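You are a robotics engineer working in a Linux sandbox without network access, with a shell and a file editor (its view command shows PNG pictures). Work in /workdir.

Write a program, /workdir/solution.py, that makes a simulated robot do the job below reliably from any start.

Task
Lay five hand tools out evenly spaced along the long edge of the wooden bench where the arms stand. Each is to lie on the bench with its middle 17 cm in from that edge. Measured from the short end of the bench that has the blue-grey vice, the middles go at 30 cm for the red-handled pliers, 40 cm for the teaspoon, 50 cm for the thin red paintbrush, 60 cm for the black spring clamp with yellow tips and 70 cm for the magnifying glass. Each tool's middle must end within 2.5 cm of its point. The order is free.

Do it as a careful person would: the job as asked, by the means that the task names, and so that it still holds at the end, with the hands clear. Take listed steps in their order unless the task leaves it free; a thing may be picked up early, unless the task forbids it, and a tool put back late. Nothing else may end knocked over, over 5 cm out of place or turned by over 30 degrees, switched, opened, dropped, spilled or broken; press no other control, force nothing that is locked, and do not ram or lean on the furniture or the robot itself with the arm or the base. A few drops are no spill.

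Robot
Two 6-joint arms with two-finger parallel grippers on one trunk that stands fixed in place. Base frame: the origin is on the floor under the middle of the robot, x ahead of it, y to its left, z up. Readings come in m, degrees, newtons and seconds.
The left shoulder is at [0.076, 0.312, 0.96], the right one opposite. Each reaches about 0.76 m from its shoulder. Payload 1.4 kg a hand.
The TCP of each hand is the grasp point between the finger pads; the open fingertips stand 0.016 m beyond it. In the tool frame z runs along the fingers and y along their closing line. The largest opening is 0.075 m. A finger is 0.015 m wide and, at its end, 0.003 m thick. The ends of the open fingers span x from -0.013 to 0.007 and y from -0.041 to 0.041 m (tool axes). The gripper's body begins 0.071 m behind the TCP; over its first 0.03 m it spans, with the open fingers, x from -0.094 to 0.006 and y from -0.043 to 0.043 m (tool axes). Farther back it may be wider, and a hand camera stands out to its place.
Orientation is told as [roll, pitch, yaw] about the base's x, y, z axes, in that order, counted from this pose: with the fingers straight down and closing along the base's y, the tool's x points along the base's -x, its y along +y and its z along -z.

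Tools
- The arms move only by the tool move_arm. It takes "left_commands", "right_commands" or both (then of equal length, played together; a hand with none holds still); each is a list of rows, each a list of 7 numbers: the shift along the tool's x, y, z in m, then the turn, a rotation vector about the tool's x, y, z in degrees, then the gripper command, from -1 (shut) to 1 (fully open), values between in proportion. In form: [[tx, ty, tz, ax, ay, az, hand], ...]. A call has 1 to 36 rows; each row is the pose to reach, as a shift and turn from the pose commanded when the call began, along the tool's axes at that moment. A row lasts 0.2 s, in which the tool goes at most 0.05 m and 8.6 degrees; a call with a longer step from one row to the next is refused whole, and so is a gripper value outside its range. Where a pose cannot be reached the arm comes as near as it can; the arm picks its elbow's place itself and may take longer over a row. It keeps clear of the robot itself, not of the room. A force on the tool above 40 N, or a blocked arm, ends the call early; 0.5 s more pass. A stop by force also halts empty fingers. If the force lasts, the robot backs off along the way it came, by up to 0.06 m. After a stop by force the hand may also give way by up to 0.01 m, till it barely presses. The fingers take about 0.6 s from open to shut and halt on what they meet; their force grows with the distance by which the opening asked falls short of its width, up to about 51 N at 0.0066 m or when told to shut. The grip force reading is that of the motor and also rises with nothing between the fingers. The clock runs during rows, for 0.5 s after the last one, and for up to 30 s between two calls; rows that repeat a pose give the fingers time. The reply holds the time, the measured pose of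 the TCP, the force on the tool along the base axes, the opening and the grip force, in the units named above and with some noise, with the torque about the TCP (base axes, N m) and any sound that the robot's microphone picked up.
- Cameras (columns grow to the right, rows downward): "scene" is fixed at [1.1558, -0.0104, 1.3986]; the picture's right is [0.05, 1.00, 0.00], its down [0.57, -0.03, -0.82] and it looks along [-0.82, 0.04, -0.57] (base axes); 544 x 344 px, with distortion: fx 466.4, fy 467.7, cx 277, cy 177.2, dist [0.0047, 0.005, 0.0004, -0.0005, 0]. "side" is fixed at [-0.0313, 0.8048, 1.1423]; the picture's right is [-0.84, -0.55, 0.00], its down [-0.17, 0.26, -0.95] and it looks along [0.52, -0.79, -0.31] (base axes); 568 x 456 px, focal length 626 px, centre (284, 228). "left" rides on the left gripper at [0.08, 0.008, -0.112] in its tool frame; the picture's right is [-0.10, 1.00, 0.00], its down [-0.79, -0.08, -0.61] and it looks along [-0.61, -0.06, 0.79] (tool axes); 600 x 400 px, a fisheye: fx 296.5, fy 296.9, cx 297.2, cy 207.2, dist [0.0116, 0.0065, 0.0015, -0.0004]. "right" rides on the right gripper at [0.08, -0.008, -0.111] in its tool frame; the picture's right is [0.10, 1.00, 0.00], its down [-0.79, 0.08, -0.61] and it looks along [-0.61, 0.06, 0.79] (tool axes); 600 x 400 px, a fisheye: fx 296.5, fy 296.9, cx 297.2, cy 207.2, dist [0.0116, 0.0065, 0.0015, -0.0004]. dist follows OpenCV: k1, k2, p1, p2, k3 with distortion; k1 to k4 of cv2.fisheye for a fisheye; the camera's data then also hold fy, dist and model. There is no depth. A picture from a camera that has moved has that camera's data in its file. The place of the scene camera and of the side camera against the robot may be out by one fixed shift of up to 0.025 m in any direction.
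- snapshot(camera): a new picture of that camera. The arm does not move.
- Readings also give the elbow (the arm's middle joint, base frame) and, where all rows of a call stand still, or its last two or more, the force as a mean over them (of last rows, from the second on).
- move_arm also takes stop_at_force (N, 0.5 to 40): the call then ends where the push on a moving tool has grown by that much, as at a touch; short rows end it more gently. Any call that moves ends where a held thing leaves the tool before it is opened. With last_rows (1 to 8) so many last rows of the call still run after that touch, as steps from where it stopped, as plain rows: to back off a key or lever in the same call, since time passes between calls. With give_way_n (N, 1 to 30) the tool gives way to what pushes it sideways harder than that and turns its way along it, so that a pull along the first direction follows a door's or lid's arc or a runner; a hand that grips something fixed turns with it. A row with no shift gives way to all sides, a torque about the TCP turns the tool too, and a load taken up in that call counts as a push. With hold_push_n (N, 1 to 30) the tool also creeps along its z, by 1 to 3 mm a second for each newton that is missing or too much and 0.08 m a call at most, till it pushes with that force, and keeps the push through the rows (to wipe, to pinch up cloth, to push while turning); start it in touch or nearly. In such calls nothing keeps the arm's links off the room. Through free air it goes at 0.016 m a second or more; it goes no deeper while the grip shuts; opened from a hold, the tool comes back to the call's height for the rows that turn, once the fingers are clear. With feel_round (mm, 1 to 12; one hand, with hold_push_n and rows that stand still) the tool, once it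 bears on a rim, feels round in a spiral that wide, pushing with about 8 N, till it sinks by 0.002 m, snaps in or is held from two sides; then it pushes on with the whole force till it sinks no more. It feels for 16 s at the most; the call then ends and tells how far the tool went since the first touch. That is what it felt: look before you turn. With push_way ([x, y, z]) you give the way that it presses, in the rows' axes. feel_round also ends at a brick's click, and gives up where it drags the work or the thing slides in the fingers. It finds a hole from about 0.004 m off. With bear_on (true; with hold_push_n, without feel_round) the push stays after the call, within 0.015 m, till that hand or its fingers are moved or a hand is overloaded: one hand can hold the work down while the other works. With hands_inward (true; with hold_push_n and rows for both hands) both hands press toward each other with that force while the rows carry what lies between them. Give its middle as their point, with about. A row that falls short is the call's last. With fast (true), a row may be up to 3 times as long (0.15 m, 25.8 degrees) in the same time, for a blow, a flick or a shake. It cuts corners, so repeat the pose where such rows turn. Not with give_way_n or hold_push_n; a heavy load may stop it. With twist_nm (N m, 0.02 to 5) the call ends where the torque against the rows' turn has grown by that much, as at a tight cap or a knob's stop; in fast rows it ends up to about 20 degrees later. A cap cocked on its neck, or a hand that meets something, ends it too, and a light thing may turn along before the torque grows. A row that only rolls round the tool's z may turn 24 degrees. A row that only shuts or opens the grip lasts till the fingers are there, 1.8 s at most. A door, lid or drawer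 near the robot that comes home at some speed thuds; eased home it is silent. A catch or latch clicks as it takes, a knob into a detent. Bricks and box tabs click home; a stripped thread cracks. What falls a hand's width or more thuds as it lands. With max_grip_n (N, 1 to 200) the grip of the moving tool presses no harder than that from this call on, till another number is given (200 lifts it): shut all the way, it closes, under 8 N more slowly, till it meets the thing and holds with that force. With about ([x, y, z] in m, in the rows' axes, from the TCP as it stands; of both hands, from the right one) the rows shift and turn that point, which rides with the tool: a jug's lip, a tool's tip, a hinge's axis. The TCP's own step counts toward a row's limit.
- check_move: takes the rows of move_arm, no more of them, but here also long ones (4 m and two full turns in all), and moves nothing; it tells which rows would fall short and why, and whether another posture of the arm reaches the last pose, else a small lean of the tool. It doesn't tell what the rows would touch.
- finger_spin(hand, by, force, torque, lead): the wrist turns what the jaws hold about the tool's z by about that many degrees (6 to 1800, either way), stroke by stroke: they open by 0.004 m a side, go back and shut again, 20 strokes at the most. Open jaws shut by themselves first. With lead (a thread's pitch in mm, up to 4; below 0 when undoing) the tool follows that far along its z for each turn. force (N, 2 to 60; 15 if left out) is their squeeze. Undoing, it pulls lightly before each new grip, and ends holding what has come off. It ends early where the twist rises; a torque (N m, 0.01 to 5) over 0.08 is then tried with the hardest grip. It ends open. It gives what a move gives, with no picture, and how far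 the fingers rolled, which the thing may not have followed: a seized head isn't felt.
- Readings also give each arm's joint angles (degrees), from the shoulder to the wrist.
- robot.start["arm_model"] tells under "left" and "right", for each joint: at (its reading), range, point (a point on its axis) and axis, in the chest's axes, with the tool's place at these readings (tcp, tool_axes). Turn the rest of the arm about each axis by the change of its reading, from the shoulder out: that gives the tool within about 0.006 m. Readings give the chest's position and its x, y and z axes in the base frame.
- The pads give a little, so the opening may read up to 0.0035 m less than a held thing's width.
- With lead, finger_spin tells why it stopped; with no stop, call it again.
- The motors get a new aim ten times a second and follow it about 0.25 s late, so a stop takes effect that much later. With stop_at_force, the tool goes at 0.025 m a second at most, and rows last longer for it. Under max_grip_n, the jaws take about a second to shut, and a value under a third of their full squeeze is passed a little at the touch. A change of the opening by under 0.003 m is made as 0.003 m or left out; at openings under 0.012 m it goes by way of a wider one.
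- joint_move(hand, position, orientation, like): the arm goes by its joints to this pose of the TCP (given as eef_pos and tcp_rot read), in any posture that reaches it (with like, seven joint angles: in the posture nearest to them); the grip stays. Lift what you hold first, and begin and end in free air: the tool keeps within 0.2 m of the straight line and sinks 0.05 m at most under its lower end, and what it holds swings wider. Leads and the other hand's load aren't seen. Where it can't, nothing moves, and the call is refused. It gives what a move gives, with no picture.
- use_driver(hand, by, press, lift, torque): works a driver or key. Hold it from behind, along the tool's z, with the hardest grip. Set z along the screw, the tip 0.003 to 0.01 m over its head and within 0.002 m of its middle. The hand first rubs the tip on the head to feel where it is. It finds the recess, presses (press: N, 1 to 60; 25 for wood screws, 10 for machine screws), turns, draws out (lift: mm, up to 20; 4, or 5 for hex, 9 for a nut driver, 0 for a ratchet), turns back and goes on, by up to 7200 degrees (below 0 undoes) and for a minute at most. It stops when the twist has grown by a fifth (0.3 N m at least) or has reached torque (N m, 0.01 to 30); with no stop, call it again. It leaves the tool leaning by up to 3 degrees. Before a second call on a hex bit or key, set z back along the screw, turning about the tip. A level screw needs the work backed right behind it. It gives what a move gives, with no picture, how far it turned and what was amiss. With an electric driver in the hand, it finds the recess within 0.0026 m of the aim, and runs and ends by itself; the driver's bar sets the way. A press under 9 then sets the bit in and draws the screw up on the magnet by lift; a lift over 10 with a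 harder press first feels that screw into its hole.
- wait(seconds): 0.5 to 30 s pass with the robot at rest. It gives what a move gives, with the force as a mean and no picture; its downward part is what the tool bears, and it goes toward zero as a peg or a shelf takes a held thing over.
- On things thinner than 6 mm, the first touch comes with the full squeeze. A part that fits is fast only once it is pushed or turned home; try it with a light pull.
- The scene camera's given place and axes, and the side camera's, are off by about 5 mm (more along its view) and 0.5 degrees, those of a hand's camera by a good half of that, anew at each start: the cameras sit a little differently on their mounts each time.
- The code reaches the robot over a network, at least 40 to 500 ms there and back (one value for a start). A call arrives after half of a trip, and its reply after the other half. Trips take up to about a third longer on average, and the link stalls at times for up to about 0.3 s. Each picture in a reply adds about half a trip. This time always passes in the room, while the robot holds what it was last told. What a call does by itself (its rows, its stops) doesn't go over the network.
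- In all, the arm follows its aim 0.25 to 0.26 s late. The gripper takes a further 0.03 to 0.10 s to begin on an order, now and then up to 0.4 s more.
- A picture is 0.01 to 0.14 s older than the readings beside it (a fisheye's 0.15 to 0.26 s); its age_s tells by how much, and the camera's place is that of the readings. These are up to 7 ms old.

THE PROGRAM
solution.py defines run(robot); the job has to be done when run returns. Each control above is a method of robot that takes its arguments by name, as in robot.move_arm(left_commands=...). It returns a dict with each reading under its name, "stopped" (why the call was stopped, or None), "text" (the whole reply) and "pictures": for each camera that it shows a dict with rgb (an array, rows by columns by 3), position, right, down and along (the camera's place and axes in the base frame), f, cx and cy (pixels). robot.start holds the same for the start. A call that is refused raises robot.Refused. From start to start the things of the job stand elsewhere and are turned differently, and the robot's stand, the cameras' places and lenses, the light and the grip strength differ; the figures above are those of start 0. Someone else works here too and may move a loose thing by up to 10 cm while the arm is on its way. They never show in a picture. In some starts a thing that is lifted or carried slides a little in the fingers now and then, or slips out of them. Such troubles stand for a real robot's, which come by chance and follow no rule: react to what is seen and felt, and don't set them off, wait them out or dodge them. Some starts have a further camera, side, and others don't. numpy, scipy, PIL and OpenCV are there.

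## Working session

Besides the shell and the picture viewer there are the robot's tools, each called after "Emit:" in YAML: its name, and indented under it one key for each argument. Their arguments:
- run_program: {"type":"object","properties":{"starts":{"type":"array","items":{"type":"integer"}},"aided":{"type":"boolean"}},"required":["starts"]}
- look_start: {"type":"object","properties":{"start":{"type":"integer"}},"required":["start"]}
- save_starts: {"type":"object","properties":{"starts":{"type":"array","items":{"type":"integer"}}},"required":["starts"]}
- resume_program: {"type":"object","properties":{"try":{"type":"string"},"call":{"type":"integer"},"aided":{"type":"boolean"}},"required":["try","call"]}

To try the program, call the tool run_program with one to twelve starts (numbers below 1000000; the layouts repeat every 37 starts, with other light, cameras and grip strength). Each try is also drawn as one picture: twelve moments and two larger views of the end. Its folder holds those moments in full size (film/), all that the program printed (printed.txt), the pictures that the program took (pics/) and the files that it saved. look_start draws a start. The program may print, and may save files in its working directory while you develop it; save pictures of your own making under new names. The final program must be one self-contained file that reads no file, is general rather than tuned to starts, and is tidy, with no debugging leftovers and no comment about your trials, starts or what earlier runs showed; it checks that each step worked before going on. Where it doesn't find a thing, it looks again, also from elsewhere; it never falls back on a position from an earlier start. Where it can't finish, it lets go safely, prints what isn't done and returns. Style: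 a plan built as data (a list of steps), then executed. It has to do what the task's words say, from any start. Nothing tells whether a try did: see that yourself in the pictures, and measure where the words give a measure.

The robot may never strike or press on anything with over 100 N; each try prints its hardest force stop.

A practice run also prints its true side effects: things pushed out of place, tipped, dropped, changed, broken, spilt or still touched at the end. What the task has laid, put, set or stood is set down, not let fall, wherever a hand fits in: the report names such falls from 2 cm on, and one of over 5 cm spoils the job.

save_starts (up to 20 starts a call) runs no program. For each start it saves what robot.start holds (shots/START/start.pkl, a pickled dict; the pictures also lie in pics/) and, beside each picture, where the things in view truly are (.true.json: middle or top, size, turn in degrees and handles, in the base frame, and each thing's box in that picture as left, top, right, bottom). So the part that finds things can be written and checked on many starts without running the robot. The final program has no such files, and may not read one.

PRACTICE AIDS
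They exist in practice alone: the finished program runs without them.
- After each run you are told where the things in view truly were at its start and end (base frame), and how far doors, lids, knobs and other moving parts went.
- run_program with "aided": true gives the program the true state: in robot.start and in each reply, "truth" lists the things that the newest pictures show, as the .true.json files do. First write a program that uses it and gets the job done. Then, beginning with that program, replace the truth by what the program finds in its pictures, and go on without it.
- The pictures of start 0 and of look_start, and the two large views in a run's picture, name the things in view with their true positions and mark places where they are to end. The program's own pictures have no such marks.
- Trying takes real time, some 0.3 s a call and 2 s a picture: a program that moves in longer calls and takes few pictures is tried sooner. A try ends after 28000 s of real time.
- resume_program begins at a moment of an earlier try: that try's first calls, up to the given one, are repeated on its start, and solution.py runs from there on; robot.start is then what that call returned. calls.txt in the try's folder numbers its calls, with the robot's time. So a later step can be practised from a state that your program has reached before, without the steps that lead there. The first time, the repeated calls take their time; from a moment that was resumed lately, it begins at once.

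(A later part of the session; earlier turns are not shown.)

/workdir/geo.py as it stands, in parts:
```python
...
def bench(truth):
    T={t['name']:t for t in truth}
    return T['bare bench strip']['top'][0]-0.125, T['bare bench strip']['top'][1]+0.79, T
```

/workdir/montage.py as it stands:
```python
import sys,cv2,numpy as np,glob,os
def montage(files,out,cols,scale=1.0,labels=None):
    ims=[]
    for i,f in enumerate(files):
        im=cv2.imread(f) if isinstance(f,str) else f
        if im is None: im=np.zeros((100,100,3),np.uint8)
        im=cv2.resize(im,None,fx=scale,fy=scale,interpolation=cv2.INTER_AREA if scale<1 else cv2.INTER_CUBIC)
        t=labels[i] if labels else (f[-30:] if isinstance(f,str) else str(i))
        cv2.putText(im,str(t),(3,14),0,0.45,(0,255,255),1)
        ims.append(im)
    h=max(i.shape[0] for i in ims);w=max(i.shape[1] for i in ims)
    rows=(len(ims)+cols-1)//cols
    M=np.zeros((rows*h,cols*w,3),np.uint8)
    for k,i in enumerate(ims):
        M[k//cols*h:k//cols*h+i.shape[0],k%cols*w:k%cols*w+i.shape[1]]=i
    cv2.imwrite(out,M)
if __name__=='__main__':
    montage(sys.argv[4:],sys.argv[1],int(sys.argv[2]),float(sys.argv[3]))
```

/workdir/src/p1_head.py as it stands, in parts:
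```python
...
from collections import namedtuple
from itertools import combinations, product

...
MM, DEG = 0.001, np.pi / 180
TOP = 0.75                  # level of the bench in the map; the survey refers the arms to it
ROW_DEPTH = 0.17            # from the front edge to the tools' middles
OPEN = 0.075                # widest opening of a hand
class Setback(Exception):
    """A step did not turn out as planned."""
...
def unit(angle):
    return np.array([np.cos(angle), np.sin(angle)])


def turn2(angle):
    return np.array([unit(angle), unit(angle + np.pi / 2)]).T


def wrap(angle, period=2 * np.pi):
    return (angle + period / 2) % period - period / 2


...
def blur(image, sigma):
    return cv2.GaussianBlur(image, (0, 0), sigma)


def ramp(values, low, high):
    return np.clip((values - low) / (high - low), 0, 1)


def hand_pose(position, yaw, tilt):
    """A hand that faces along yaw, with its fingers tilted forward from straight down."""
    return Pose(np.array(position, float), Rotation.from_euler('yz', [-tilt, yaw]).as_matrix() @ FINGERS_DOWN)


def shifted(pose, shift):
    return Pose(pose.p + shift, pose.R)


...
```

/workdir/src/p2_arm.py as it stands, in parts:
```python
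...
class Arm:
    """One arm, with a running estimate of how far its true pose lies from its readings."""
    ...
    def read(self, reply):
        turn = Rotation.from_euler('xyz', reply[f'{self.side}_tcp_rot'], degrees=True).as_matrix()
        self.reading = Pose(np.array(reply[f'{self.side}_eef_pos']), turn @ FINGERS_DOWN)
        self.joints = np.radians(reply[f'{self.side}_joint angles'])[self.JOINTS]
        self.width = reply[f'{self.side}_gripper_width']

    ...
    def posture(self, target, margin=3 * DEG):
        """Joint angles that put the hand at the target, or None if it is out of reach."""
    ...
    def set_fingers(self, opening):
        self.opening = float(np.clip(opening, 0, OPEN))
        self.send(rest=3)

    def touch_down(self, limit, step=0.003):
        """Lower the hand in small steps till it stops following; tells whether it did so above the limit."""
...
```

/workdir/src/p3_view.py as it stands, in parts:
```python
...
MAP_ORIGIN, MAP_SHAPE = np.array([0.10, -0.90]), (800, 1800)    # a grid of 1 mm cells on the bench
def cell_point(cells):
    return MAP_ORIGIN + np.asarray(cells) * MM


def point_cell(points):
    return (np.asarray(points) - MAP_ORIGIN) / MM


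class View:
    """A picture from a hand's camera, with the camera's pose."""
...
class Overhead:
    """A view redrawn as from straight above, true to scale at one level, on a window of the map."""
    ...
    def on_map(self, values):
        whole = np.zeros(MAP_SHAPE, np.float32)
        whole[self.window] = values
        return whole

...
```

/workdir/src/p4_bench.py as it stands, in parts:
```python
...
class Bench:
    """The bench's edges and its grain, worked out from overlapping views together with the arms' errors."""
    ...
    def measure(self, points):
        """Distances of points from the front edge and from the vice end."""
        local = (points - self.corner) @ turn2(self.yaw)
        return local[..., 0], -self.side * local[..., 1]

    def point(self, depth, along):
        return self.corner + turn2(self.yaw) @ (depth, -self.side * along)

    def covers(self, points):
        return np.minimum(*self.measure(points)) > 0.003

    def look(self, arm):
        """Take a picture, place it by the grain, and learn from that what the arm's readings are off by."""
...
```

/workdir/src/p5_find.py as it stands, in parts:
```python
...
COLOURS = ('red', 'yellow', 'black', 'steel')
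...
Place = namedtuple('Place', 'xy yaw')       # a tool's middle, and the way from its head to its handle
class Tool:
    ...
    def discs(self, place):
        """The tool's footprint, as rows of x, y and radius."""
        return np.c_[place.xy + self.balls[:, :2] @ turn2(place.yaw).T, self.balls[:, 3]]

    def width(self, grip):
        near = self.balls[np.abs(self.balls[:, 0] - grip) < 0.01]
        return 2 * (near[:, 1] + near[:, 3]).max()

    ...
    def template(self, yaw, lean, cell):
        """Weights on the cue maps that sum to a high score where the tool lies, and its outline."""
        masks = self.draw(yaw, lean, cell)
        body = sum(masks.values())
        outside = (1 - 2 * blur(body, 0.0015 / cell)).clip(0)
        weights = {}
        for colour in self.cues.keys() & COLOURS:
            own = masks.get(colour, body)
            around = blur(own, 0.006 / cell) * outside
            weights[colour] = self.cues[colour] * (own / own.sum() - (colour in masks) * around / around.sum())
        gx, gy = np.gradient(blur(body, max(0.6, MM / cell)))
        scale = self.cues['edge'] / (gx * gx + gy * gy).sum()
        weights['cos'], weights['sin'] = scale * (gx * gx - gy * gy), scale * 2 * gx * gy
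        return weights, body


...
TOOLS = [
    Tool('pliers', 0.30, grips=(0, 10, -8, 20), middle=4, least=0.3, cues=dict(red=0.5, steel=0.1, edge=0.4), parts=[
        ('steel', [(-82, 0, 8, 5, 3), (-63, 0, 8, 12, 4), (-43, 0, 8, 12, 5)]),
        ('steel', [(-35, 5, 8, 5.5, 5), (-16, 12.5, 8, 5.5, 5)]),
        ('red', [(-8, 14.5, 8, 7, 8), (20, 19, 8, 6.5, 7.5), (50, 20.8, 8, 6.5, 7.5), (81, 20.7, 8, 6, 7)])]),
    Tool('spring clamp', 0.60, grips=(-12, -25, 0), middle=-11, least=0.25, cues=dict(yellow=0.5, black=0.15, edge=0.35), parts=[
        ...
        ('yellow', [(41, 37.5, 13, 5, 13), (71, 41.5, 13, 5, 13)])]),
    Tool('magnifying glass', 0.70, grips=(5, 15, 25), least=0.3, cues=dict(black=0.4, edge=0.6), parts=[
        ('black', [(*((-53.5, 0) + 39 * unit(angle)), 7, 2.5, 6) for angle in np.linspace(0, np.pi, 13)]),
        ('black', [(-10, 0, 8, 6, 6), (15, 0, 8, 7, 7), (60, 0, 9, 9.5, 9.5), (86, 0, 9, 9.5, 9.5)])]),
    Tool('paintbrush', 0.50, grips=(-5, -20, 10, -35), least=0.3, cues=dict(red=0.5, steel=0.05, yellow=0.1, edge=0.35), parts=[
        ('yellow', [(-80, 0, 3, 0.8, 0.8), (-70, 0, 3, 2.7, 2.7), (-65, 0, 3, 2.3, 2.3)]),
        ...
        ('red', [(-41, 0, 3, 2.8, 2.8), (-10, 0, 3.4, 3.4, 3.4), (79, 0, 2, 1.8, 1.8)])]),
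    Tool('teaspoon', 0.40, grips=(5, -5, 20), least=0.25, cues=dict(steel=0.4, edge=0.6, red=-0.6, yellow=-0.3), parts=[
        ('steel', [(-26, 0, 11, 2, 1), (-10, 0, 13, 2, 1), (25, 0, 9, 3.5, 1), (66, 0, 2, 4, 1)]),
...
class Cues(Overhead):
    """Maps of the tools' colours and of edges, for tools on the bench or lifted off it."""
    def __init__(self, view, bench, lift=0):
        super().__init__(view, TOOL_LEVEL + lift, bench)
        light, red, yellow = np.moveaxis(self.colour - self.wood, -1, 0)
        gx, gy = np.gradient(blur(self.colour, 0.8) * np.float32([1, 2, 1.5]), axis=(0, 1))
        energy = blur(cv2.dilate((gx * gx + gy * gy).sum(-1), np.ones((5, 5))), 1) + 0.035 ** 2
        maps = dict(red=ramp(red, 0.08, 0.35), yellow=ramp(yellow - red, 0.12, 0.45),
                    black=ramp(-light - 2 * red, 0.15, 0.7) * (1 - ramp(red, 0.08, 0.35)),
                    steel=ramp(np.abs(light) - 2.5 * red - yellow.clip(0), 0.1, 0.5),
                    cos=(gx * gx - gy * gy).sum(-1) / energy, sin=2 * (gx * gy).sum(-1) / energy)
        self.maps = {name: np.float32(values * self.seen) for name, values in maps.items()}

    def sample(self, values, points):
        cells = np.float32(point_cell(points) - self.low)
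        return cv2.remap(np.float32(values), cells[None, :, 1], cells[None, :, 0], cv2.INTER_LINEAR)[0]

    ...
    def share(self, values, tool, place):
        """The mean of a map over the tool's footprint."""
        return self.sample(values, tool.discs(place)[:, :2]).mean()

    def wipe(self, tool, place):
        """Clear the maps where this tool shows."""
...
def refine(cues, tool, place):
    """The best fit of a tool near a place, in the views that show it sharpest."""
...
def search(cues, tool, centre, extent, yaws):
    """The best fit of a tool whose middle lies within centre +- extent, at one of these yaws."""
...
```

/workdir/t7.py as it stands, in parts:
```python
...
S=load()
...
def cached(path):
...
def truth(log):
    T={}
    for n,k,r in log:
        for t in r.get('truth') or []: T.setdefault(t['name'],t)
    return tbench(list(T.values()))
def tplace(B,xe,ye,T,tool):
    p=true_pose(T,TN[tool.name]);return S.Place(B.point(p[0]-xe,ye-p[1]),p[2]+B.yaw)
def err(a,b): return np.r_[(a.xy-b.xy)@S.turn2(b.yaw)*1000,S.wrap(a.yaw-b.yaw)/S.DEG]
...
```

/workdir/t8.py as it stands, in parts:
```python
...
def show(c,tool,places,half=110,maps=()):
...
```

View /workdir/v/a.png

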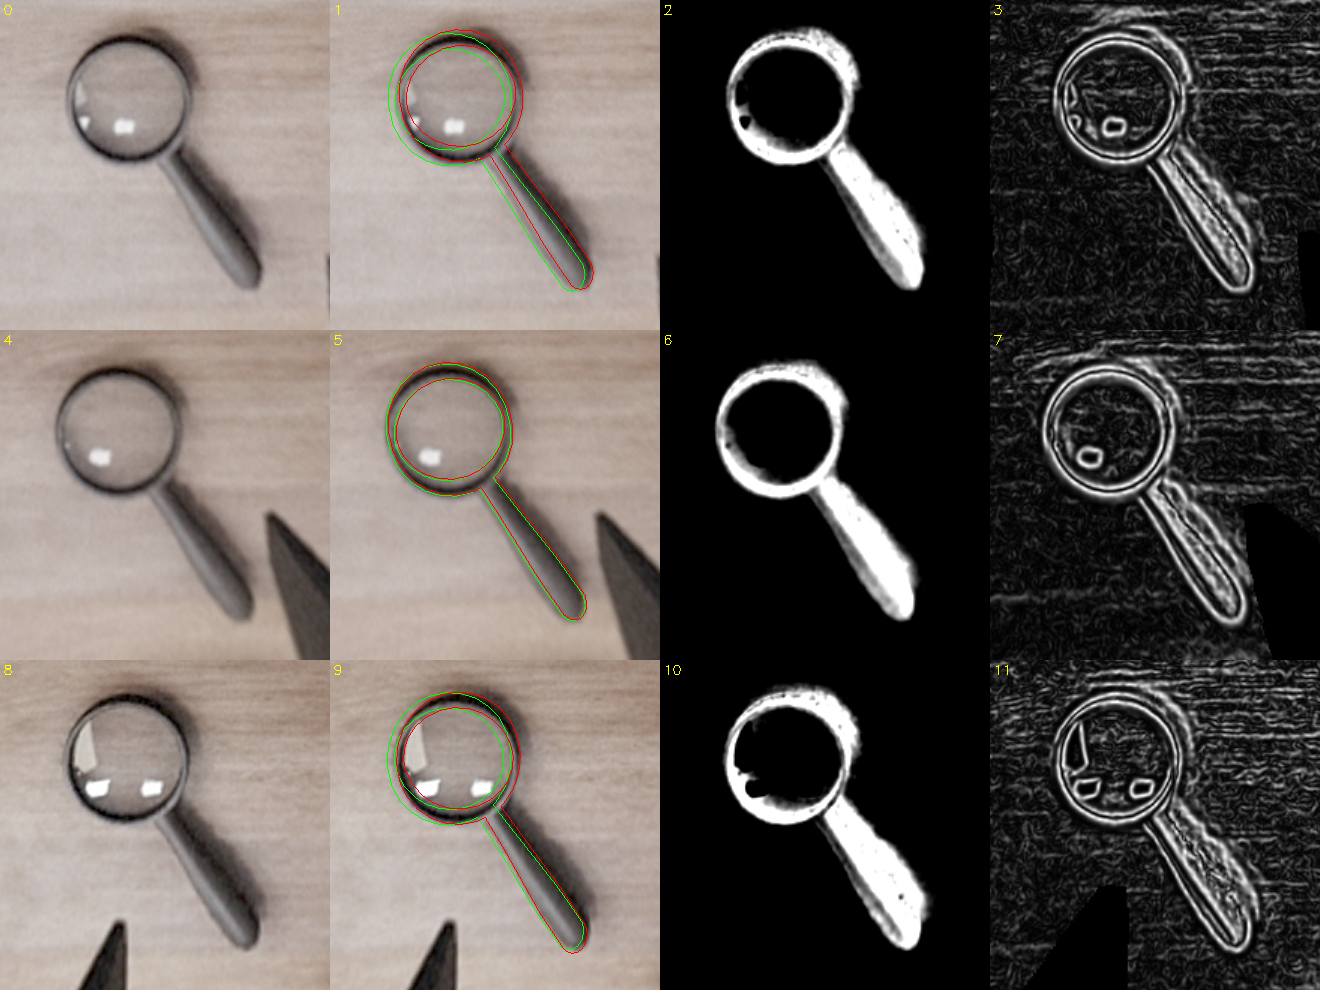

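```bash
cd /workdir && cat > t9.py <<'E'
from t8 import *
ims=[];R={}
for s in (0,1,2,3,4,5,6,7,8,9,14,16):
    log,arms,V,B=cached(f'runs/004_start{s}');xe,ye,T=truth(log)
    cues=[S.Cues(v,B) for v in V];tool=S.TOOLS[2];tp=tplace(B,xe,ye,T,tool);ref=err(S.refine(cues,S.TOOLS[3],tplace(B,xe,ye,T,S.TOOLS[3])).place,tplace(B,xe,ye,T,S.TOOLS[3]))*[0,1,0]
    for c in cues:
        l,r,y=np.moveaxis(c.colour-c.wood,-1,0)
        c.alt=dict(old=c.maps['black'],g1=S.ramp(-r-y,0.03,0.15)*S.ramp(-l,0.0,0.25)*c.seen,g2=S.ramp(-r-y+0.08*l,0.02,0.12)*S.ramp(-l,0.05,0.3)*c.seen,g3=S.ramp(-l-2*r-2*y,0.15,0.5)*c.seen)
    for m in c.alt:
      for w in (0.4,0.15):
        for c in cues: c.maps['black']=c.alt[m]
        tool.cues=dict(black=w,edge=1-w)
        f=S.refine(cues,tool,S.Place(tp.xy+[0,0.005],tp.yaw+0.04));R.setdefault((m,w),[]).append([*err(f.place,tp)-ref,f.score*100])
    for t in S.TOOLS:
        for c in cues: c.wipe(t,S.refine(cues,t,tplace(B,xe,ye,T,t)).place) if c.share(c.seen,t,tplace(B,xe,ye,T,t))>0 else 0
    g=S.search(cues,t,(B.corner[0]+0.15,0),(0.15,0.6),np.arange(0,360,6)*S.DEG)
    c=max(cues,key=lambda c:c.share(c.sharpness,t,g.place));ims+=show(c,t,[g.place],half=90)[1:]
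    print(s,'%.2f %.2f'%g[:2],np.array(B.measure(g.place.xy))*100)
for k,v in R.items(): print(k,np.mean(v,0),np.std(v,0))
montage(ims,'v/a.png',6,0.9)
E
python t9.py
```

```text
0 0.36 0.98 [14.9 63.1]
1 0.37 1.00 [15.2 65.6]
2 0.34 1.00 [ 9.4 68.8]
3 0.28 1.00 [ 5.8 64.4]
4 0.34 1.00 [ 6.3 67.2]
5 0.24 0.89 [27.3 68.5]
6 0.25 0.86 [27.1 61.6]
7 0.33 1.00 [ 9.1 74.4]
8 0.31 1.00 [13.0 64.2]
9 0.34 1.00 [ 7.2 64.9]
14 0.31 1.00 [13.4 66.7]
16 0.27 1.00 [ 5.8 65.0]
('old', 0.4) [ 1.9  6.5  3.5 45.9] [1.3 1.0 1.1 1.6]
('old', 0.15) [ 2.0  6.3  3.5 40.2] [1.3 1.6 1.7 2.1]
('g1', 0.4) [ 3.0  1.4 -0.4 33.6] [1.5 1.8 1.7 4.7]
('g1', 0.15) [ 2.6  3.4  1.2 34.4] [1.4 2.8 3.0 3.0]
('g2', 0.4) [ 3.0  0.8 -0.8 27.1] [1.4 2.1 1.8 3.4]
('g2', 0.15) [ 2.3  3.9  1.7 32.2] [1.7 3.0 3.2 2.4]
('g3', 0.4) [ 2.2  4.8  2.2 44.5] [1.3 2.2 2.7 1.6]
('g3', 0.15) [ 2.3  4.6  2.1 39.4] [1.4 2.7 2.9 2.3]
```

View /workdir/v/a.png

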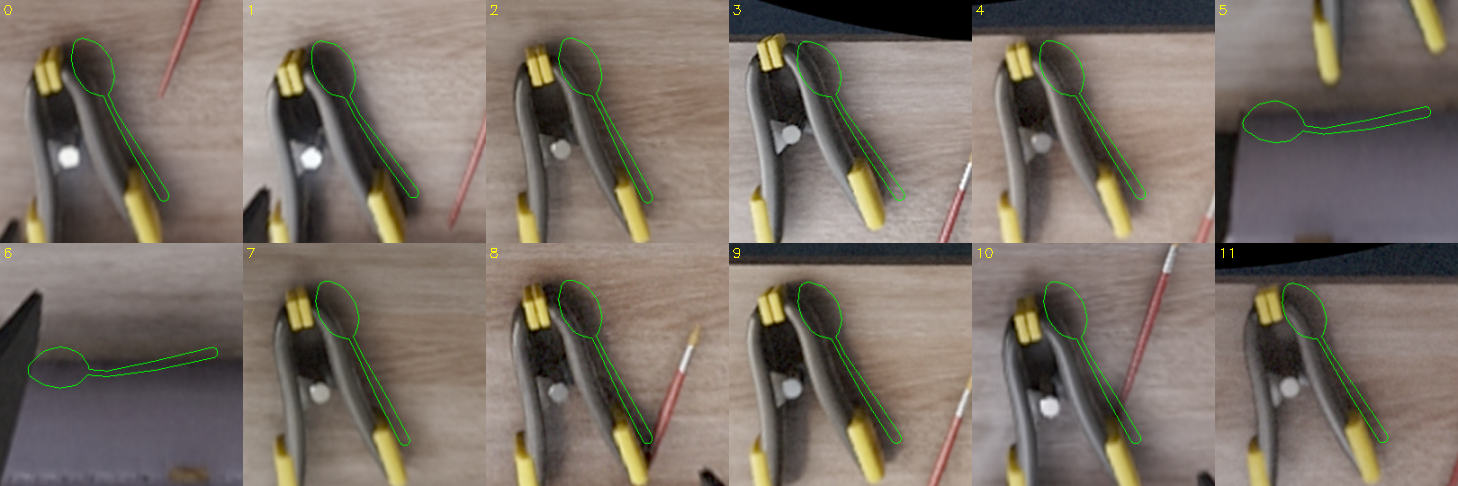

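```bash
cd /workdir && cat > t9.py <<'E'
from t8 import *
ims=[[],[],[],[]]
for s in (0,1,2,3,5,6,7,8,16):
    log,arms,V,B=cached(f'runs/004_start{s}');xe,ye,T=truth(log)
    cues=[S.Cues(v,B) for v in V];t=S.TOOLS[4];tp=tplace(B,xe,ye,T,t)
    c=max(cues,key=lambda c:c.share(c.sharpness,t,tp))
    l,r,y=np.moveaxis(c.colour-c.wood,-1,0)
    c.maps['a']=S.ramp(S.blur(np.abs(S.blur(l,0.7)-S.blur(l,2.5)),1.5),0.03,0.12);c.maps['b']=S.ramp(-r,0.02,0.12)
    o=show(c,t,[tp],half=80,maps=('steel','a','b'))
    for k,i in enumerate((0,2,3,4)): ims[k].append(o[i][:,40:200])
montage(sum(ims,[]),'v/a.png',9,1)
E
python t9.py
```

```text
(no output)
```

View /workdir/v/a.png

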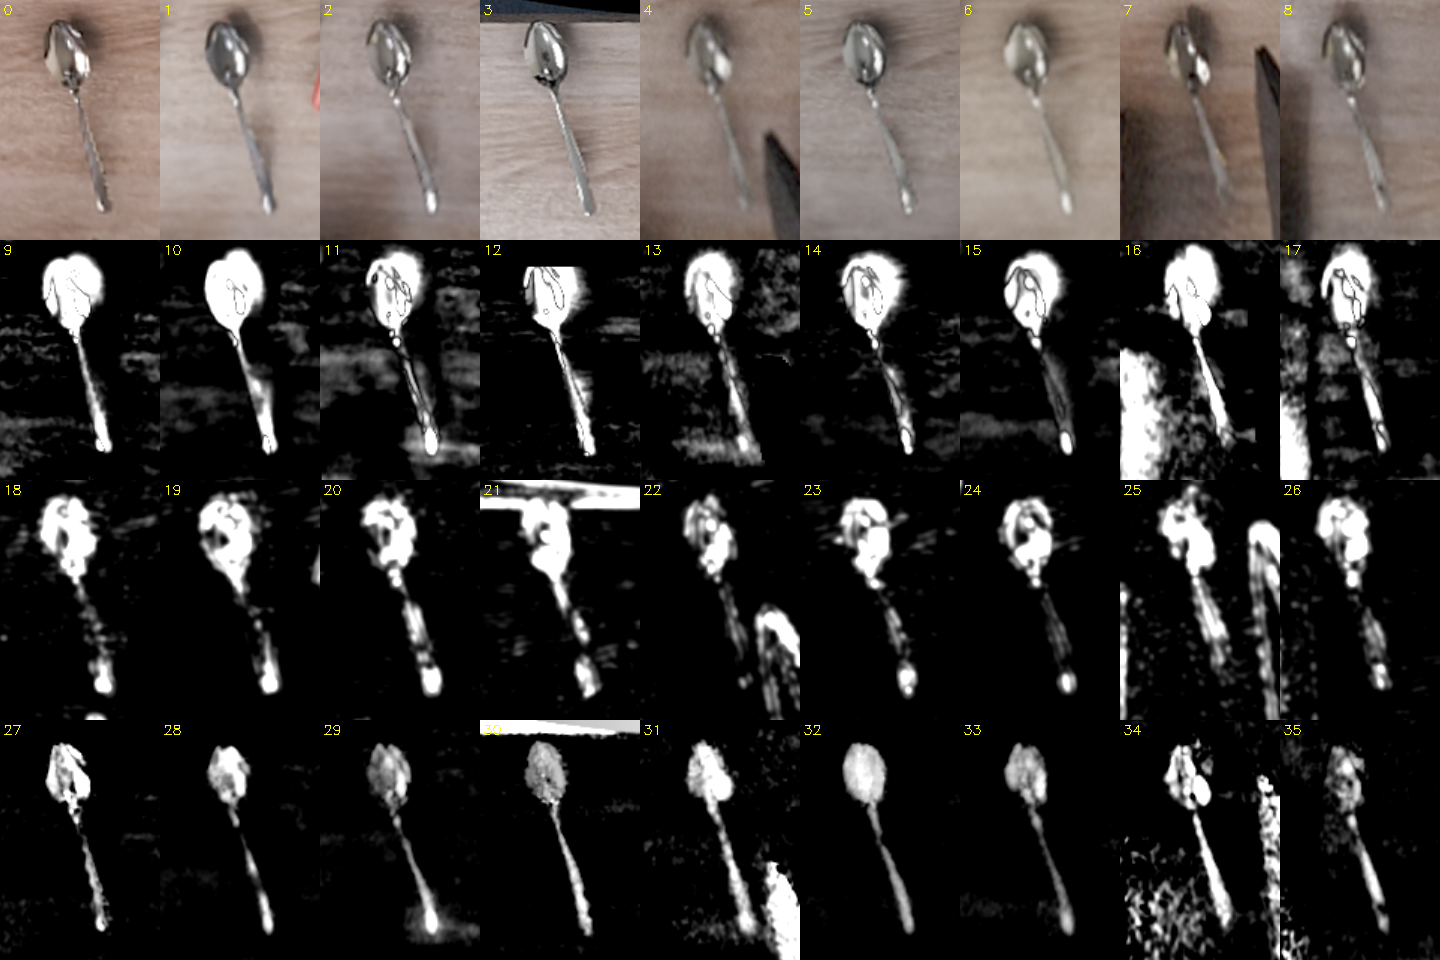

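```bash
cd /workdir && python - <<'E'
s=open('src/p5_find.py').read()
s=s.replace("'steel'","'grey'").replace("steel=0.1","grey=0.1").replace("steel=0.05","grey=0.05")
s=s.replace("""                    steel=ramp(np.abs(light) - 2.5 * red - yellow.clip(0), 0.1, 0.5),
""","""                    grey=ramp(-red, 0.015, 0.09), glint=ramp(blur(np.abs(blur(light, 0.7) - blur(light, 2.5)), 1.5), 0.03, 0.12),
""")
s=s.replace("""        for colour in self.cues.keys() & COLOURS:
            own = masks.get(colour, body)
            around = blur(own, 0.006 / cell) * outside
            weights[colour] = self.cues[colour] * (own / own.sum() - (colour in masks) * around / around.sum())
""","""        for name in self.cues.keys() - {'edge'}:
            own, weight = masks.get(name, body), self.cues[name]
            around = blur(own, 0.006 / cell) * outside
            weights[name] = weight * (own / own.sum() - (weight > 0) * around / around.sum())
""")
s=s.replace("cues=dict(steel=0.4, edge=0.6, red=-0.6, yellow=-0.3)","cues=dict(grey=0.4, glint=0.3, edge=0.4, red=-0.6)")
s=s.replace("cues=dict(black=0.4, edge=0.6)","cues=dict(black=0.2, grey=0.4, edge=0.5)")
open('src/p5_find.py','w').write(s)
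E
(python t7.py 0 1 2 3 4 5 > o1.txt & python t7.py 6 7 8 9 14 16 > o2.txt; wait); cat o1.txt o2.txt
```

```text
0  | plie 0.65/0.21 [-1.8  1.4 -0.2] | spri 0.36/0.14 [2.0 2.1 0.5] | magn 0.49/0.18 [ 2.2  3.3 -0.2] | pain 0.67/0.12 [0.2 1.8 0.0] | teas 0.53/0.26 [ 1.8  1.8 -0.2] 11s
1  | plie 0.70/0.14 [-2.2  2.0 -0.4] | spri 0.36/0.12 [3.3 2.5 0.1] | magn 0.32/0.17 [ 2.7  5.8 -0.7] | pain 0.56/0.20 [ 0.7  2.5 -0.1] | teas 0.52/0.27 [ 1.1  2.4 -0.1] 11s
2  | plie 0.67/0.16 [-3.7  2.3 -0.6] | spri 0.45/0.15 [ 2.6  4.2 -0.1] | magn 0.42/0.24 [4.9 7.3 0.3] | pain 0.64/0.12 [ 0.9  3.2 -0.1] | teas 0.57/0.28 [ 1.9  3.9 -0.1] 11s
3  | plie 0.69/0.13 [-2.3  0.5 -0.4] | spri 0.44/0.10 [3.5 1.7 0.8] | magn 0.40/0.18 [2.7 4.4 0.0] | pain 0.57/0.15 [1.0 1.2 0.1] | teas 0.51/0.22 [1.3 2.2 0.1] 10s
4  | plie 0.66/0.13 [-0.3 -1.1 -0.5] | spri 0.42/0.13 [ 2.1 -1.6  0.7] | magn 0.33/0.16 [ 0.7 -1.3 -1.5] | pain 0.56/0.16 [ 3.1 -1.9 -0.0] | teas 0.49/0.24 [ 0.1 -0.7  0.5] 10s
5  | plie 0.64/0.18 [-2.4  1.0 -0.4] | spri 0.39/0.09 [ 1.4  1.7 -0.8] | magn 0.44/0.24 [3.8 5.5 0.1] | pain 0.58/0.12 [ 0.2  2.3 -0.1] | teas 0.51/0.23 [ 1.7  2.3 -0.1] 11s
6  | plie 0.66/0.15 [-2.1  0.2 -0.8] | spri 0.39/0.13 [ 4.5  2.2 -0.3] | magn 0.54/0.21 [ 3.0  2.2 -1.3] | pain 0.59/0.12 [ 0.3  2.3 -0.1] | teas 0.56/0.28 [ 1.9  1.8 -1.0] 11s
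7  | plie 0.69/0.14 [-2.4  1.1 -0.5] | spri 0.44/0.10 [2.1 2.1 0.3] | magn 0.42/0.28 [2.5 5.0 0.0] | pain 0.61/0.13 [0.7 2.2 0.0] | teas 0.53/0.25 [ 2.1  1.7 -0.7] 11s
8  | plie 0.79/0.17 [-2.8  2.4 -0.5] | spri 0.38/0.11 [ 2.7  1.2 -0.2] | magn 0.36/0.22 [ 3.9  3.1 -1.7] | pain 0.57/0.11 [ 1.3  2.2 -0.2] | teas 0.53/0.28 [3.3 2.3 0.3] 11s
9  | plie 0.66/0.14 [-1.3  0.2 -0.7] | spri 0.44/0.16 [ 2.0  0.4 -0.2] | magn 0.40/0.22 [ 2.7  2.5 -0.1] | pain 0.59/0.14 [ 1.9 -0.0 -0.0] | teas 0.53/0.26 [ 0.9  1.1 -0.7] 10s
14  | plie 0.74/0.17 [-1.6  1.0 -0.7] | spri 0.35/0.08 [-0.1 -0.4 -0.6] | magn 0.41/0.14 [1.4 2.9 0.5] | pain 0.62/0.10 [1.8 0.2 0.5] | teas 0.57/0.25 [0.9 0.9 0.1] 10s
16  | plie 0.68/0.16 [-0.5  0.4 -0.2] | spri 0.44/0.09 [ 2.1 -1.5  0.7] | magn 0.36/0.19 [-0.1  1.4  0.2] | pain 0.68/0.14 [ 1.9 -0.2 -0.2] | teas 0.52/0.23 [ 1.3 -0.5 -0.4] 10s
```

```bash
cd /workdir && cat > src/p6_plan.py <<'E'
# ---------------------------------------------------------------- planning

TIP = 0.0175                # from the TCP down to the tips of tilted fingers
LIFT = 0.042                # how high a tool is carried
BACK_OFF = 0.08             # from where a tool is looked at, along the fingers
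LANE = 0.13                 # the hands travel along the bench no farther in than this

Grasp = namedtuple('Grasp', 'arm along turn tilt opening')
Move = namedtuple('Move', 'cost tool grasp source target')
Step = namedtuple('Step', 'action move')


def grasp_pose(grasp, place, height=0):
    """The hand's pose for this grasp of a tool, with the fingertips that high over the bench."""
    xy = place.xy + grasp.along * unit(place.yaw)
    return hand_pose((*xy, TOP + TIP + height), place.yaw + grasp.turn, grasp.tilt)


def look_pose(grasp, place):
    pose = grasp_pose(grasp, place)
    return shifted(pose, -BACK_OFF * pose.R[:, 2])


def hand_discs(grasp, place):
    """Footprints of the open fingers at the tools' level and of the palm above them."""
    pose = grasp_pose(grasp, place)
    fingers = np.array([(x, side * (grasp.opening / 2 + 0.004)) for x in (-0.012, -0.004, 0.004) for side in (-1, 1)])
    overhang = 0.094 * np.cos(grasp.tilt) - 0.071 * np.sin(grasp.tilt)
    palm = np.array(list(product((overhang - 0.01, 0), (-0.04, 0, 0.04))))
    return [np.c_[pose.p[:2] + points @ turn2(place.yaw + grasp.turn).T, np.full(len(points), radius)]
            for points, radius in ((fingers, 0.005), (palm, 0.01))]


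def clearance(discs, others):
    return (np.linalg.norm(discs[:, None, :2] - others[:, :2], axis=-1) - discs[:, 2:] - others[:, 2]).min(initial=1)


def shortfall(room, wanted):
    return max(0, 1 - room / wanted)


class Planner:
    """Works out which hand takes which tool when, and where one is put aside if they block each other."""

    TILTS = np.array([28, 22, 34, 40]) * DEG

    def __init__(self, bench, arms, cues, places, tolerance):
        self.bench, self.arms, self.places, self.tolerance = bench, arms, places, tolerance
        self.reach = {}
        free = np.uint8(sum(cue.on_map(cue.bare()) for cue in cues) > 0)
        free[bench.measure(cell_point(np.moveaxis(np.indices(MAP_SHAPE), 0, -1)))[0] < 0.015] = 1
        for x, y, radius in np.vstack([np.zeros((0, 3))] + [tool.discs(place) for tool, place in places.items()]):
            cv2.circle(free, point_cell((x, y))[::-1].astype(int).tolist(), int(radius / MM) + 12, 1, -1)
        free = cv2.morphologyEx(free, cv2.MORPH_CLOSE, np.ones((13, 13)))
        self.distance = cv2.distanceTransform(free, cv2.DIST_L2, 5) * MM

    def room(self, discs):
        """How far these discs keep from all on the bench that is not one of the tools."""
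        return (ndimage.map_coordinates(self.distance, point_cell(discs[:, :2]).T, order=0) - discs[:, 2]).min()

    def spot(self, tool, depth, along, turn):
        yaw = self.bench.yaw - turn
        return Place(self.bench.point(depth, along) - turn2(yaw) @ tool.middle, yaw)

    def laid(self, tool, place):
        miss, slant = self.bench.miss(tool, place)
        return miss < self.tolerance and slant < 20 * self.tolerance

    def reaches(self, grasp, place):
        key = grasp[:4], *place.xy.round(3), round(place.yaw, 2)
        if key not in self.reach:
            poses = grasp_pose(grasp, place), grasp_pose(grasp, place, LIFT + 0.01), look_pose(grasp, place)
            self.reach[key] = all(grasp.arm.posture(pose) is not None for pose in poses)
        return self.reach[key]

    def move(self, tool, places, depth, along):
        """The best way to bring a tool to this spot, or None."""
        source = places[tool]
        others = np.vstack([np.zeros((0, 3))] + [other.discs(at) for other, at in places.items() if other is not tool])
        pinned = any(other.width(0) < tool.width(0) and clearance(tool.discs(source), other.discs(at)) < 0.002
                     for other, at in places.items())
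        options = []
        for turn, nearer in product((0, np.pi), (0, 0.004, 0.007)):
            target = self.spot(tool, depth - nearer, along, turn)
            spacing, room = clearance(tool.discs(target), others), self.room(tool.discs(target))
            if spacing < 0.006 or room < -0.02 or np.cos(source.yaw + turn) < -0.5:
                continue
            base = 1 + 3 * pinned + 20 * nearer + shortfall(spacing, 0.015) + 0.5 * shortfall(room, 0.015)
            for (i, grip), (j, play) in product(enumerate(tool.grips), enumerate((0.03, 0.02, 0.013))):
                for k, tilt in enumerate(self.TILTS):
                    grasp = Grasp(None, grip, turn, tilt, min(OPEN, tool.width(grip) + play))
                    cost = base + 0.1 * i + 0.2 * j + 0.05 * k
                    for fingers, palm in (hand_discs(grasp, source), hand_discs(grasp, target)):
                        cost += 2 * shortfall(min(clearance(fingers, others), self.room(fingers)), 0.008)
                        cost += 0.3 * shortfall(self.room(palm), 0.02)
                    options.append(Move(cost, tool, grasp, source, target))
        arms = sorted(self.arms, key=lambda arm: -arm.sign * (source.xy[1] + self.bench.point(depth, along)[1]))
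        for option, arm in product(sorted(options, key=lambda option: option.cost), arms):
            grasp = option.grasp._replace(arm=arm)
            if self.reaches(grasp, source) and self.reaches(grasp, option.target):
                return option._replace(grasp=grasp)
        return None

    def direct(self, places):
        """Moves straight into the row, the easiest first, and their cost with that of the tools left over."""
        left = [tool for tool, place in places.items() if not self.laid(tool, place)]
        moves = [move for tool in left if (move := self.move(tool, places, ROW_DEPTH, tool.along))]
        if not moves:
            return [], 50 * len(left)
        move = min(moves, key=lambda move: move.cost)
        rest, cost = self.direct({**places, move.tool: move.target})
        return [move] + rest, move.cost + cost

    def aside(self, places, cost):
        """A move out of the way that brings the cost of the whole below this one, or None."""
        best = None
        for tool, place in places.items():
            here = self.bench.measure(place.xy)[1]
            spots = sorted(np.arange(0.1, 1.1, 0.025), key=lambda along: abs(along - here))
            moves = (move for along in spots if (move := self.move(tool, places, LANE - 0.01, along)))
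            for move in islice(moves, 8):
                total = move.cost + 0.5 + self.direct({**places, tool: move.target})[1]
                if total < cost - 0.05:
                    best, cost = move, total
        return best

    def steps(self):
        """The plan: a list of steps that lays every tool that can be laid."""
        places, plan = dict(self.places), []
        for _ in range(2 * len(TOOLS)):
            moves, cost = self.direct(places)
            move = moves[0] if moves else None
            if cost and not (move and move.cost < 3):
                move = self.aside(places, cost) or move
            if not move:
                break
            plan += [Step(action, move) for action in ('approach', 'grip', 'carry', 'lay', 'check')]
            places[move.tool] = move.target
        return plan


E
cat > src/p7_job.py <<'E'
# ---------------------------------------------------------------- doing the job

class Job:
    """Surveys the bench, has a plan made, and executes its steps."""

    ROUNDS = 14
    # Where the pictures of a survey are taken from: shifts inward and outward, changing from one survey to the next.
    VANTAGES = [(0, 0), (0.03, -0.07), (-0.02, 0.07)]

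    def __init__(self, robot):
        self.arms = [Arm(robot, side) for side in ('left', 'right')]
        self.bench, self.fronts, self.places = None, {}, {}
        self.held = None                # where the gripped tool lies in the hand, and the hand's height at the grip
        self.tolerance = 0.011

    # ------------------------------------------------ getting about

    def rest(self, arm):
        pose = hand_pose((0.27, arm.sign * 0.38, TOP + 0.23), 0, 5 * DEG)
        if np.linalg.norm(arm.pose.p - pose.p) > 0.04:
            self.travel(arm, pose)

    def travel(self, arm, target, pace=0.04, within=0.02):
        """Go to the target, by way of the lane where the hand is or gets farther in than that."""
        for pose in (arm.pose, target) if self.bench else ():
            excess = self.bench.measure(pose.p[:2])[0] - LANE
            if excess > 0.015 and np.linalg.norm(target.p - arm.pose.p) > 0.03:
                arm.move(shifted(pose, np.r_[-excess * unit(self.bench.yaw), 0]), pace)
        arm.move(target, pace, within)

    # ------------------------------------------------ looking

    def find_front(self, arm):
        """Roughly the x of the front edge, as this arm's readings have it."""
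        for x, y, tilt in ((0.27, 0.38, 5), (0.27, 0.25, 0), (0.35, 0.25, 15)):
            arm.move(hand_pose((x, arm.sign * y, TOP + 0.23), 0, tilt * DEG))
            edge = Overhead(View(arm)).edge(0, 1, (0.15, 0.6), (-1, 1))
            if len(edge):
                return np.median(edge[:, 0])
        raise Setback('the front edge of the bench is not in sight')

    def sweep(self, inward, outward):
        """Pictures along the front of the bench, by one hand after the other."""
        views = []
        for arm in self.arms:
            arm.set_fingers(OPEN)
            front = self.bench.point(0, 0.5)[0] if self.bench else self.fronts[arm]
            for y in (0.02, 0.17, 0.32, 0.47):
                poses = (hand_pose((front + 0.02 + inward - back, arm.sign * (y + outward), TOP + 0.23), 0, tilt * DEG)
                         for back, tilt in product((0, 0.03, 0.06), (12, 16, 20, 24)))
                pose = next((pose for pose in poses if arm.posture(pose) is not None), None)
                if pose:
                    arm.move(pose)
                    views.append(self.bench.look(arm) if self.bench else View(arm))
            self.rest(arm)
        return views

    def survey(self, vantage):
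        """Find the bench, if that is still to do, and the tools on it; gives the cue maps."""
        for arm in self.arms:
            self.rest(arm)
        if not self.bench:
            self.fronts = {arm: self.find_front(arm) for arm in self.arms}
        views = self.sweep(*vantage)
        self.bench = self.bench or Bench(views, np.mean(list(self.fronts.values())))
        cues = [Cues(view, self.bench) for view in views]
        self.places = {}
        for tool in TOOLS:
            fit = search(cues, tool, (self.bench.point(0.16, 0.5)[0], 0), (0.17, 0.7), np.arange(0, 360, 6) * DEG)
            note('survey', tool, fit)
            if fit.score > tool.least:
                self.places[tool] = fit.place
                for cue in cues:
                    cue.wipe(tool, fit.place)
        return cues

    def sight(self, arm, tool, expected, lift=0):
        """Where the hand's camera shows a tool that should be about there, or None."""
        cue = Cues(self.bench.look(arm), self.bench, lift)
        fit = search([cue], tool, expected.xy, (0.03, 0.03), expected.yaw + np.arange(-20, 21, 4) * DEG)
        note('sight', tool, fit, expected)
        return fit.place if fit.score > 0.8 * tool.least else None

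    def confirm(self, arm, tool):
        """Check that a tool still lies where it was last seen, and sharpen that."""
        before = self.places[tool]
        place = self.sight(arm, tool, before)
        if not place or np.linalg.norm(place.xy - before.xy) > 0.014 or abs(wrap(place.yaw - before.yaw)) > 10 * DEG:
            raise Setback(f'the {tool.name} is not where it was')
        self.places[tool] = place

    # ------------------------------------------------ the steps

    def approach(self, move):
        """Bring the open fingers over the tool."""
        tool, grasp, arm = move.tool, move.grasp, move.grasp.arm
        for other in self.arms:
            if other is not arm:
                self.rest(other)
        arm.opening = grasp.opening
        self.travel(arm, look_pose(grasp, self.places[tool]), within=0.008)
        self.confirm(arm, tool)
        arm.move(grasp_pose(grasp, self.places[tool], 0.035), 0.02, 0.003)
        self.confirm(arm, tool)

    def lower(self, arm, pose):
        """Lower the hand till it lightly touches, which should be at about this pose."""
        arm.move(shifted(pose, (0, 0, 0.016)), 0.012, 0.002)
        touched = arm.touch_down(pose.p[2] - 0.012)
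        note('touch', touched, (arm.pose.p - pose.p) * 1000)
        if not touched or arm.pose.p[2] > pose.p[2] + 0.009:
            raise Setback(f'the {arm.side} hand does not meet the bench where it should')

    def check_hold(self, move):
        arm = move.grasp.arm
        note('width', arm.width * 1000, move.tool.width(move.grasp.along) * 1000)
        if arm.width < 0.0008 or abs(arm.width - move.tool.width(move.grasp.along)) > 0.014:
            raise Setback(f'the {move.tool.name} is not held as it should be')

    def grip(self, move):
        arm, place = move.grasp.arm, self.places[move.tool]
        self.lower(arm, grasp_pose(move.grasp, place))
        self.held = move, arm.pose.p[2] - TOP - TIP
        arm.set_fingers(0)
        self.check_hold(move)

    def carry(self, move):
        """Carry the tool low over the bench to just short of its target, and see how it lies in the hand."""
        tool, grasp, arm = move.tool, move.grasp, move.grasp.arm
        arm.move(grasp_pose(grasp, self.places[tool], LIFT), 0.012, 0.005)
        self.check_hold(move)
        excess = max(0, self.bench.measure(move.target.xy)[0] - LANE)
        short = Place(move.target.xy - excess * unit(self.bench.yaw), move.target.yaw)
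        self.travel(arm, grasp_pose(grasp, short, LIFT), 0.025, 0.006)
        self.check_hold(move)
        hand = arm.pose
        yaw = np.arctan2(-hand.R[0, 1], hand.R[1, 1]) - grasp.turn
        expected = Place(hand.p[:2] - grasp.along * unit(yaw), yaw)
        place = self.sight(arm, tool, expected, hand.p[2] - TOP - TIP - self.held[1]) or expected
        self.in_hand = grasp._replace(along=(arm.pose.p[:2] - place.xy) @ unit(place.yaw), turn=grasp.turn + wrap(yaw - place.yaw))

    def lay(self, move):
        arm = move.grasp.arm
        arm.move(grasp_pose(self.in_hand, move.target, LIFT), 0.015, 0.004)
        self.check_hold(move)
        self.lower(arm, grasp_pose(self.in_hand, move.target, self.held[1]))
        self.check_hold(move)
        self.release(arm, move.grasp.opening)
        self.places[move.tool] = move.target

    def release(self, arm, opening):
        arm.set_fingers(opening)
        self.held = None
        arm.move(shifted(arm.pose, (0, 0, 0.04)), 0.012, 0.008)

    def check(self, move):
        """Look whether the tool lies where it was to be laid."""
        move.grasp.arm.move(look_pose(move.grasp, move.target), 0.025, 0.008)
        self.confirm(move.grasp.arm, move.tool)

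    # ------------------------------------------------ the whole

    def recover(self):
        """Set down what a hand still holds, and lift the hands off the bench."""
        if self.held:
            move = self.held[0]
            arm = move.grasp.arm
            if arm.width > 0.0008 and arm.pose.p[2] > TOP + TIP + 0.012:
                arm.touch_down(TOP + TIP - 0.01)
            self.release(arm, min(OPEN, max(move.grasp.opening, arm.width + 0.015)))
        for arm in self.arms:
            if arm.pose.p[2] < TOP + 0.07:
                arm.move(shifted(arm.pose, (0, 0, TOP + 0.08 - arm.pose.p[2])), 0.015)

    def run(self):
        for attempt in range(self.ROUNDS):
            try:
                self.recover()
                cues = self.survey(self.VANTAGES[attempt % len(self.VANTAGES)])
                plan = Planner(self.bench, self.arms, cues, self.places, self.tolerance).steps()
                note('plan', plan)
                if not plan and len(self.places) == len(TOOLS):
                    break
                for step in plan:
                    getattr(self, step.action)(step.move)
            except Setback as setback:
                print(f'Looking again: {setback}.')
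        for tool in TOOLS:
            if tool not in self.places:
                print(f'Not done: the {tool.name} was not found.')
            else:
                print(f'The {tool.name} lies {self.bench.miss(tool, self.places[tool])[0] / MM:.0f} mm from its point.')


def run(robot):
    Job(robot).run()
E
python - <<'E'
s=open('src/p4_bench.py').read()
s=s.replace('''    def covers(self''','''    def miss(self, tool, place):
        """How far a tool's middle is from its point in the row, and how far it is from lying square."""
        middle = place.xy + turn2(place.yaw) @ tool.middle
        return np.linalg.norm(middle - self.point(ROW_DEPTH, tool.along)), abs(wrap(place.yaw - self.yaw, np.pi))

    def covers(self''')
open('src/p4_bench.py','w').write(s)
s=open('src/p5_find.py').read()
s=s.replace('''    def sample(self''','''    def bare(self):
        """Where this view shows plain wood, lit or in shadow."""
        typical = np.median(self.wood[self.seen & (self.slope < 0.8)], 0) if (self.seen & (self.slope < 0.8)).any() else 0
        light, red, yellow = np.moveaxis(blur(self.colour, 2) - typical, -1, 0)
        plain = self.seen & (light > -0.9) & (light < 0.5) & (np.abs(red) < 0.12) & (np.abs(yellow) < 0.08)
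        return cv2.morphologyEx(np.float32(plain), cv2.MORPH_OPEN, np.ones((9, 9)))

    def sample(self''').replace("black=0.2, grey=0.4, edge=0.5","black=0.27, grey=0.4, edge=0.5").replace("grips=(5, -5, 20), least=0.25","grips=(5, -5, 20), least=0.36")
open('src/p5_find.py','w').write(s)
s=open('src/p1_head.py').read()
s=s.replace("combinations, product","combinations, islice, product")
open('src/p1_head.py','w').write(s)
E
cat > t10.py <<'E'
from t8 import *
ims=[]
def desc(B,m): return '%s %s a%.0f t%.0f o%.0f ->%s c%.1f'%(m.tool.name[:4],m.grasp.arm.side[0],m.grasp.along*1000,m.grasp.tilt/S.DEG,m.grasp.opening*1000,np.array(B.measure(m.target.xy))*100,m.cost)
for s in sys.argv[1:]:
    log,arms,V,B=cached(f'runs/004_start{s}');xe,ye,T=truth(log)
    cues=[S.Cues(v,B) for v in V];places={t:tplace(B,xe,ye,T,t) for t in S.TOOLS}
    t0=time.time();P=S.Planner(B,list(arms.values()),cues,places,0.011);st=P.steps()
    print(s,'%.1fs'%(time.time()-t0),' | '.join(desc(B,x.move) for x in st[::5]),flush=True)
    w=[c.on_map(c.sharpness) for c in cues];im=np.dstack([sum(c.on_map(c.rgb[...,k])*a for c,a in zip(cues,w))/(sum(w)+1e-9) for k in(2,1,0)]).astype(np.uint8)
    im[P.distance==0]=im[P.distance==0]//2+np.uint8([0,0,90])
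    for t in S.TOOLS:
        for x,y,r in t.discs(P.spot(t,0.17,t.along,0)): cv2.circle(im,S.point_cell((x,y))[::-1].astype(int).tolist(),int(r*1000),(0,200,0),1)
    i=int(S.point_cell(B.corner)[0]);ims.append(im[i-20:i+380,350:1560])
montage(ims,'v/a.png',2,0.6)
E
python t10.py 0 1 4 5 6 8 14 16
```

```text
0 1.2s teas l a5 t28 o36 ->[17.0 40.0] c1.0 | pain l a-5 t28 o37 ->[17.0 50.0] c1.0 | spri r a-12 t28 o75 ->[17.0 58.9] c1.0 | magn r a5 t28 o44 ->[16.3 70.0] c1.4 | plie l a0 t28 o75 ->[17.0 30.4] c1.4
1 0.8s plie l a0 t28 o75 ->[16.3 30.4] c1.6 | teas l a5 t28 o36 ->[17.0 40.0] c1.0 | pain l a-5 t28 o37 ->[16.3 50.0] c1.2 | spri r a-12 t34 o75 ->[16.3 58.9] c1.4 | magn r a5 t28 o44 ->[16.6 70.0] c1.8
4 0.8s plie l a0 t28 o75 ->[17.0 30.4] c1.0 | teas l a5 t28 o36 ->[17.0 40.0] c1.0 | pain r a-5 t28 o37 ->[17.0 50.0] c1.0 | spri r a-12 t28 o75 ->[17.0 58.9] c1.0 | magn r a5 t28 o44 ->[16.3 70.0] c1.3
5 0.9s plie l a0 t28 o75 ->[17.0 30.4] c1.1 | teas l a5 t28 o36 ->[17.0 40.0] c1.0 | pain r a-5 t28 o37 ->[17.0 50.0] c1.0 | spri r a-12 t28 o75 ->[17.0 58.9] c1.0 | magn r a5 t28 o44 ->[16.3 70.0] c1.5
6 1.1s pain l a-5 t28 o37 ->[17.0 50.0] c1.0 | spri r a-12 t28 o75 ->[17.0 58.9] c1.0 | plie l a0 t28 o75 ->[16.6 30.4] c1.1 | teas l a5 t28 o36 ->[17.0 40.0] c1.0 | magn r a5 t28 o44 ->[16.3 70.0] c1.4
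8 1.0s plie l a0 t28 o75 ->[17.0 30.4] c1.0 | pain r a-20 t28 o36 ->[17.0 50.0] c1.3 | spri r a-12 t28 o75 ->[17.0 58.9] c1.0 | magn r a5 t28 o44 ->[16.3 70.0] c1.4 | teas l a5 t34 o26 ->[17.0 40.0] c1.8
14 1.0s pain r a-5 t28 o37 ->[16.3 50.0] c1.1 | spri r a-12 t28 o75 ->[17.0 58.9] c1.0 | plie l a0 t28 o75 ->[16.3 30.4] c1.3 | teas l a5 t28 o26 ->[17.0 40.0] c1.2 | magn r a5 t28 o44 ->[16.3 70.0] c1.5
16 1.3s pain l a-20 t28 o36 ->[17.0 50.0] c1.3 | spri r a-12 t28 o75 ->[17.0 58.9] c1.0 | teas l a5 t28 o36 ->[17.0 40.0] c1.3 | magn r a5 t28 o44 ->[16.3 70.0] c1.4 | plie l a0 t28 o75 ->[16.3 30.4] c1.4
```

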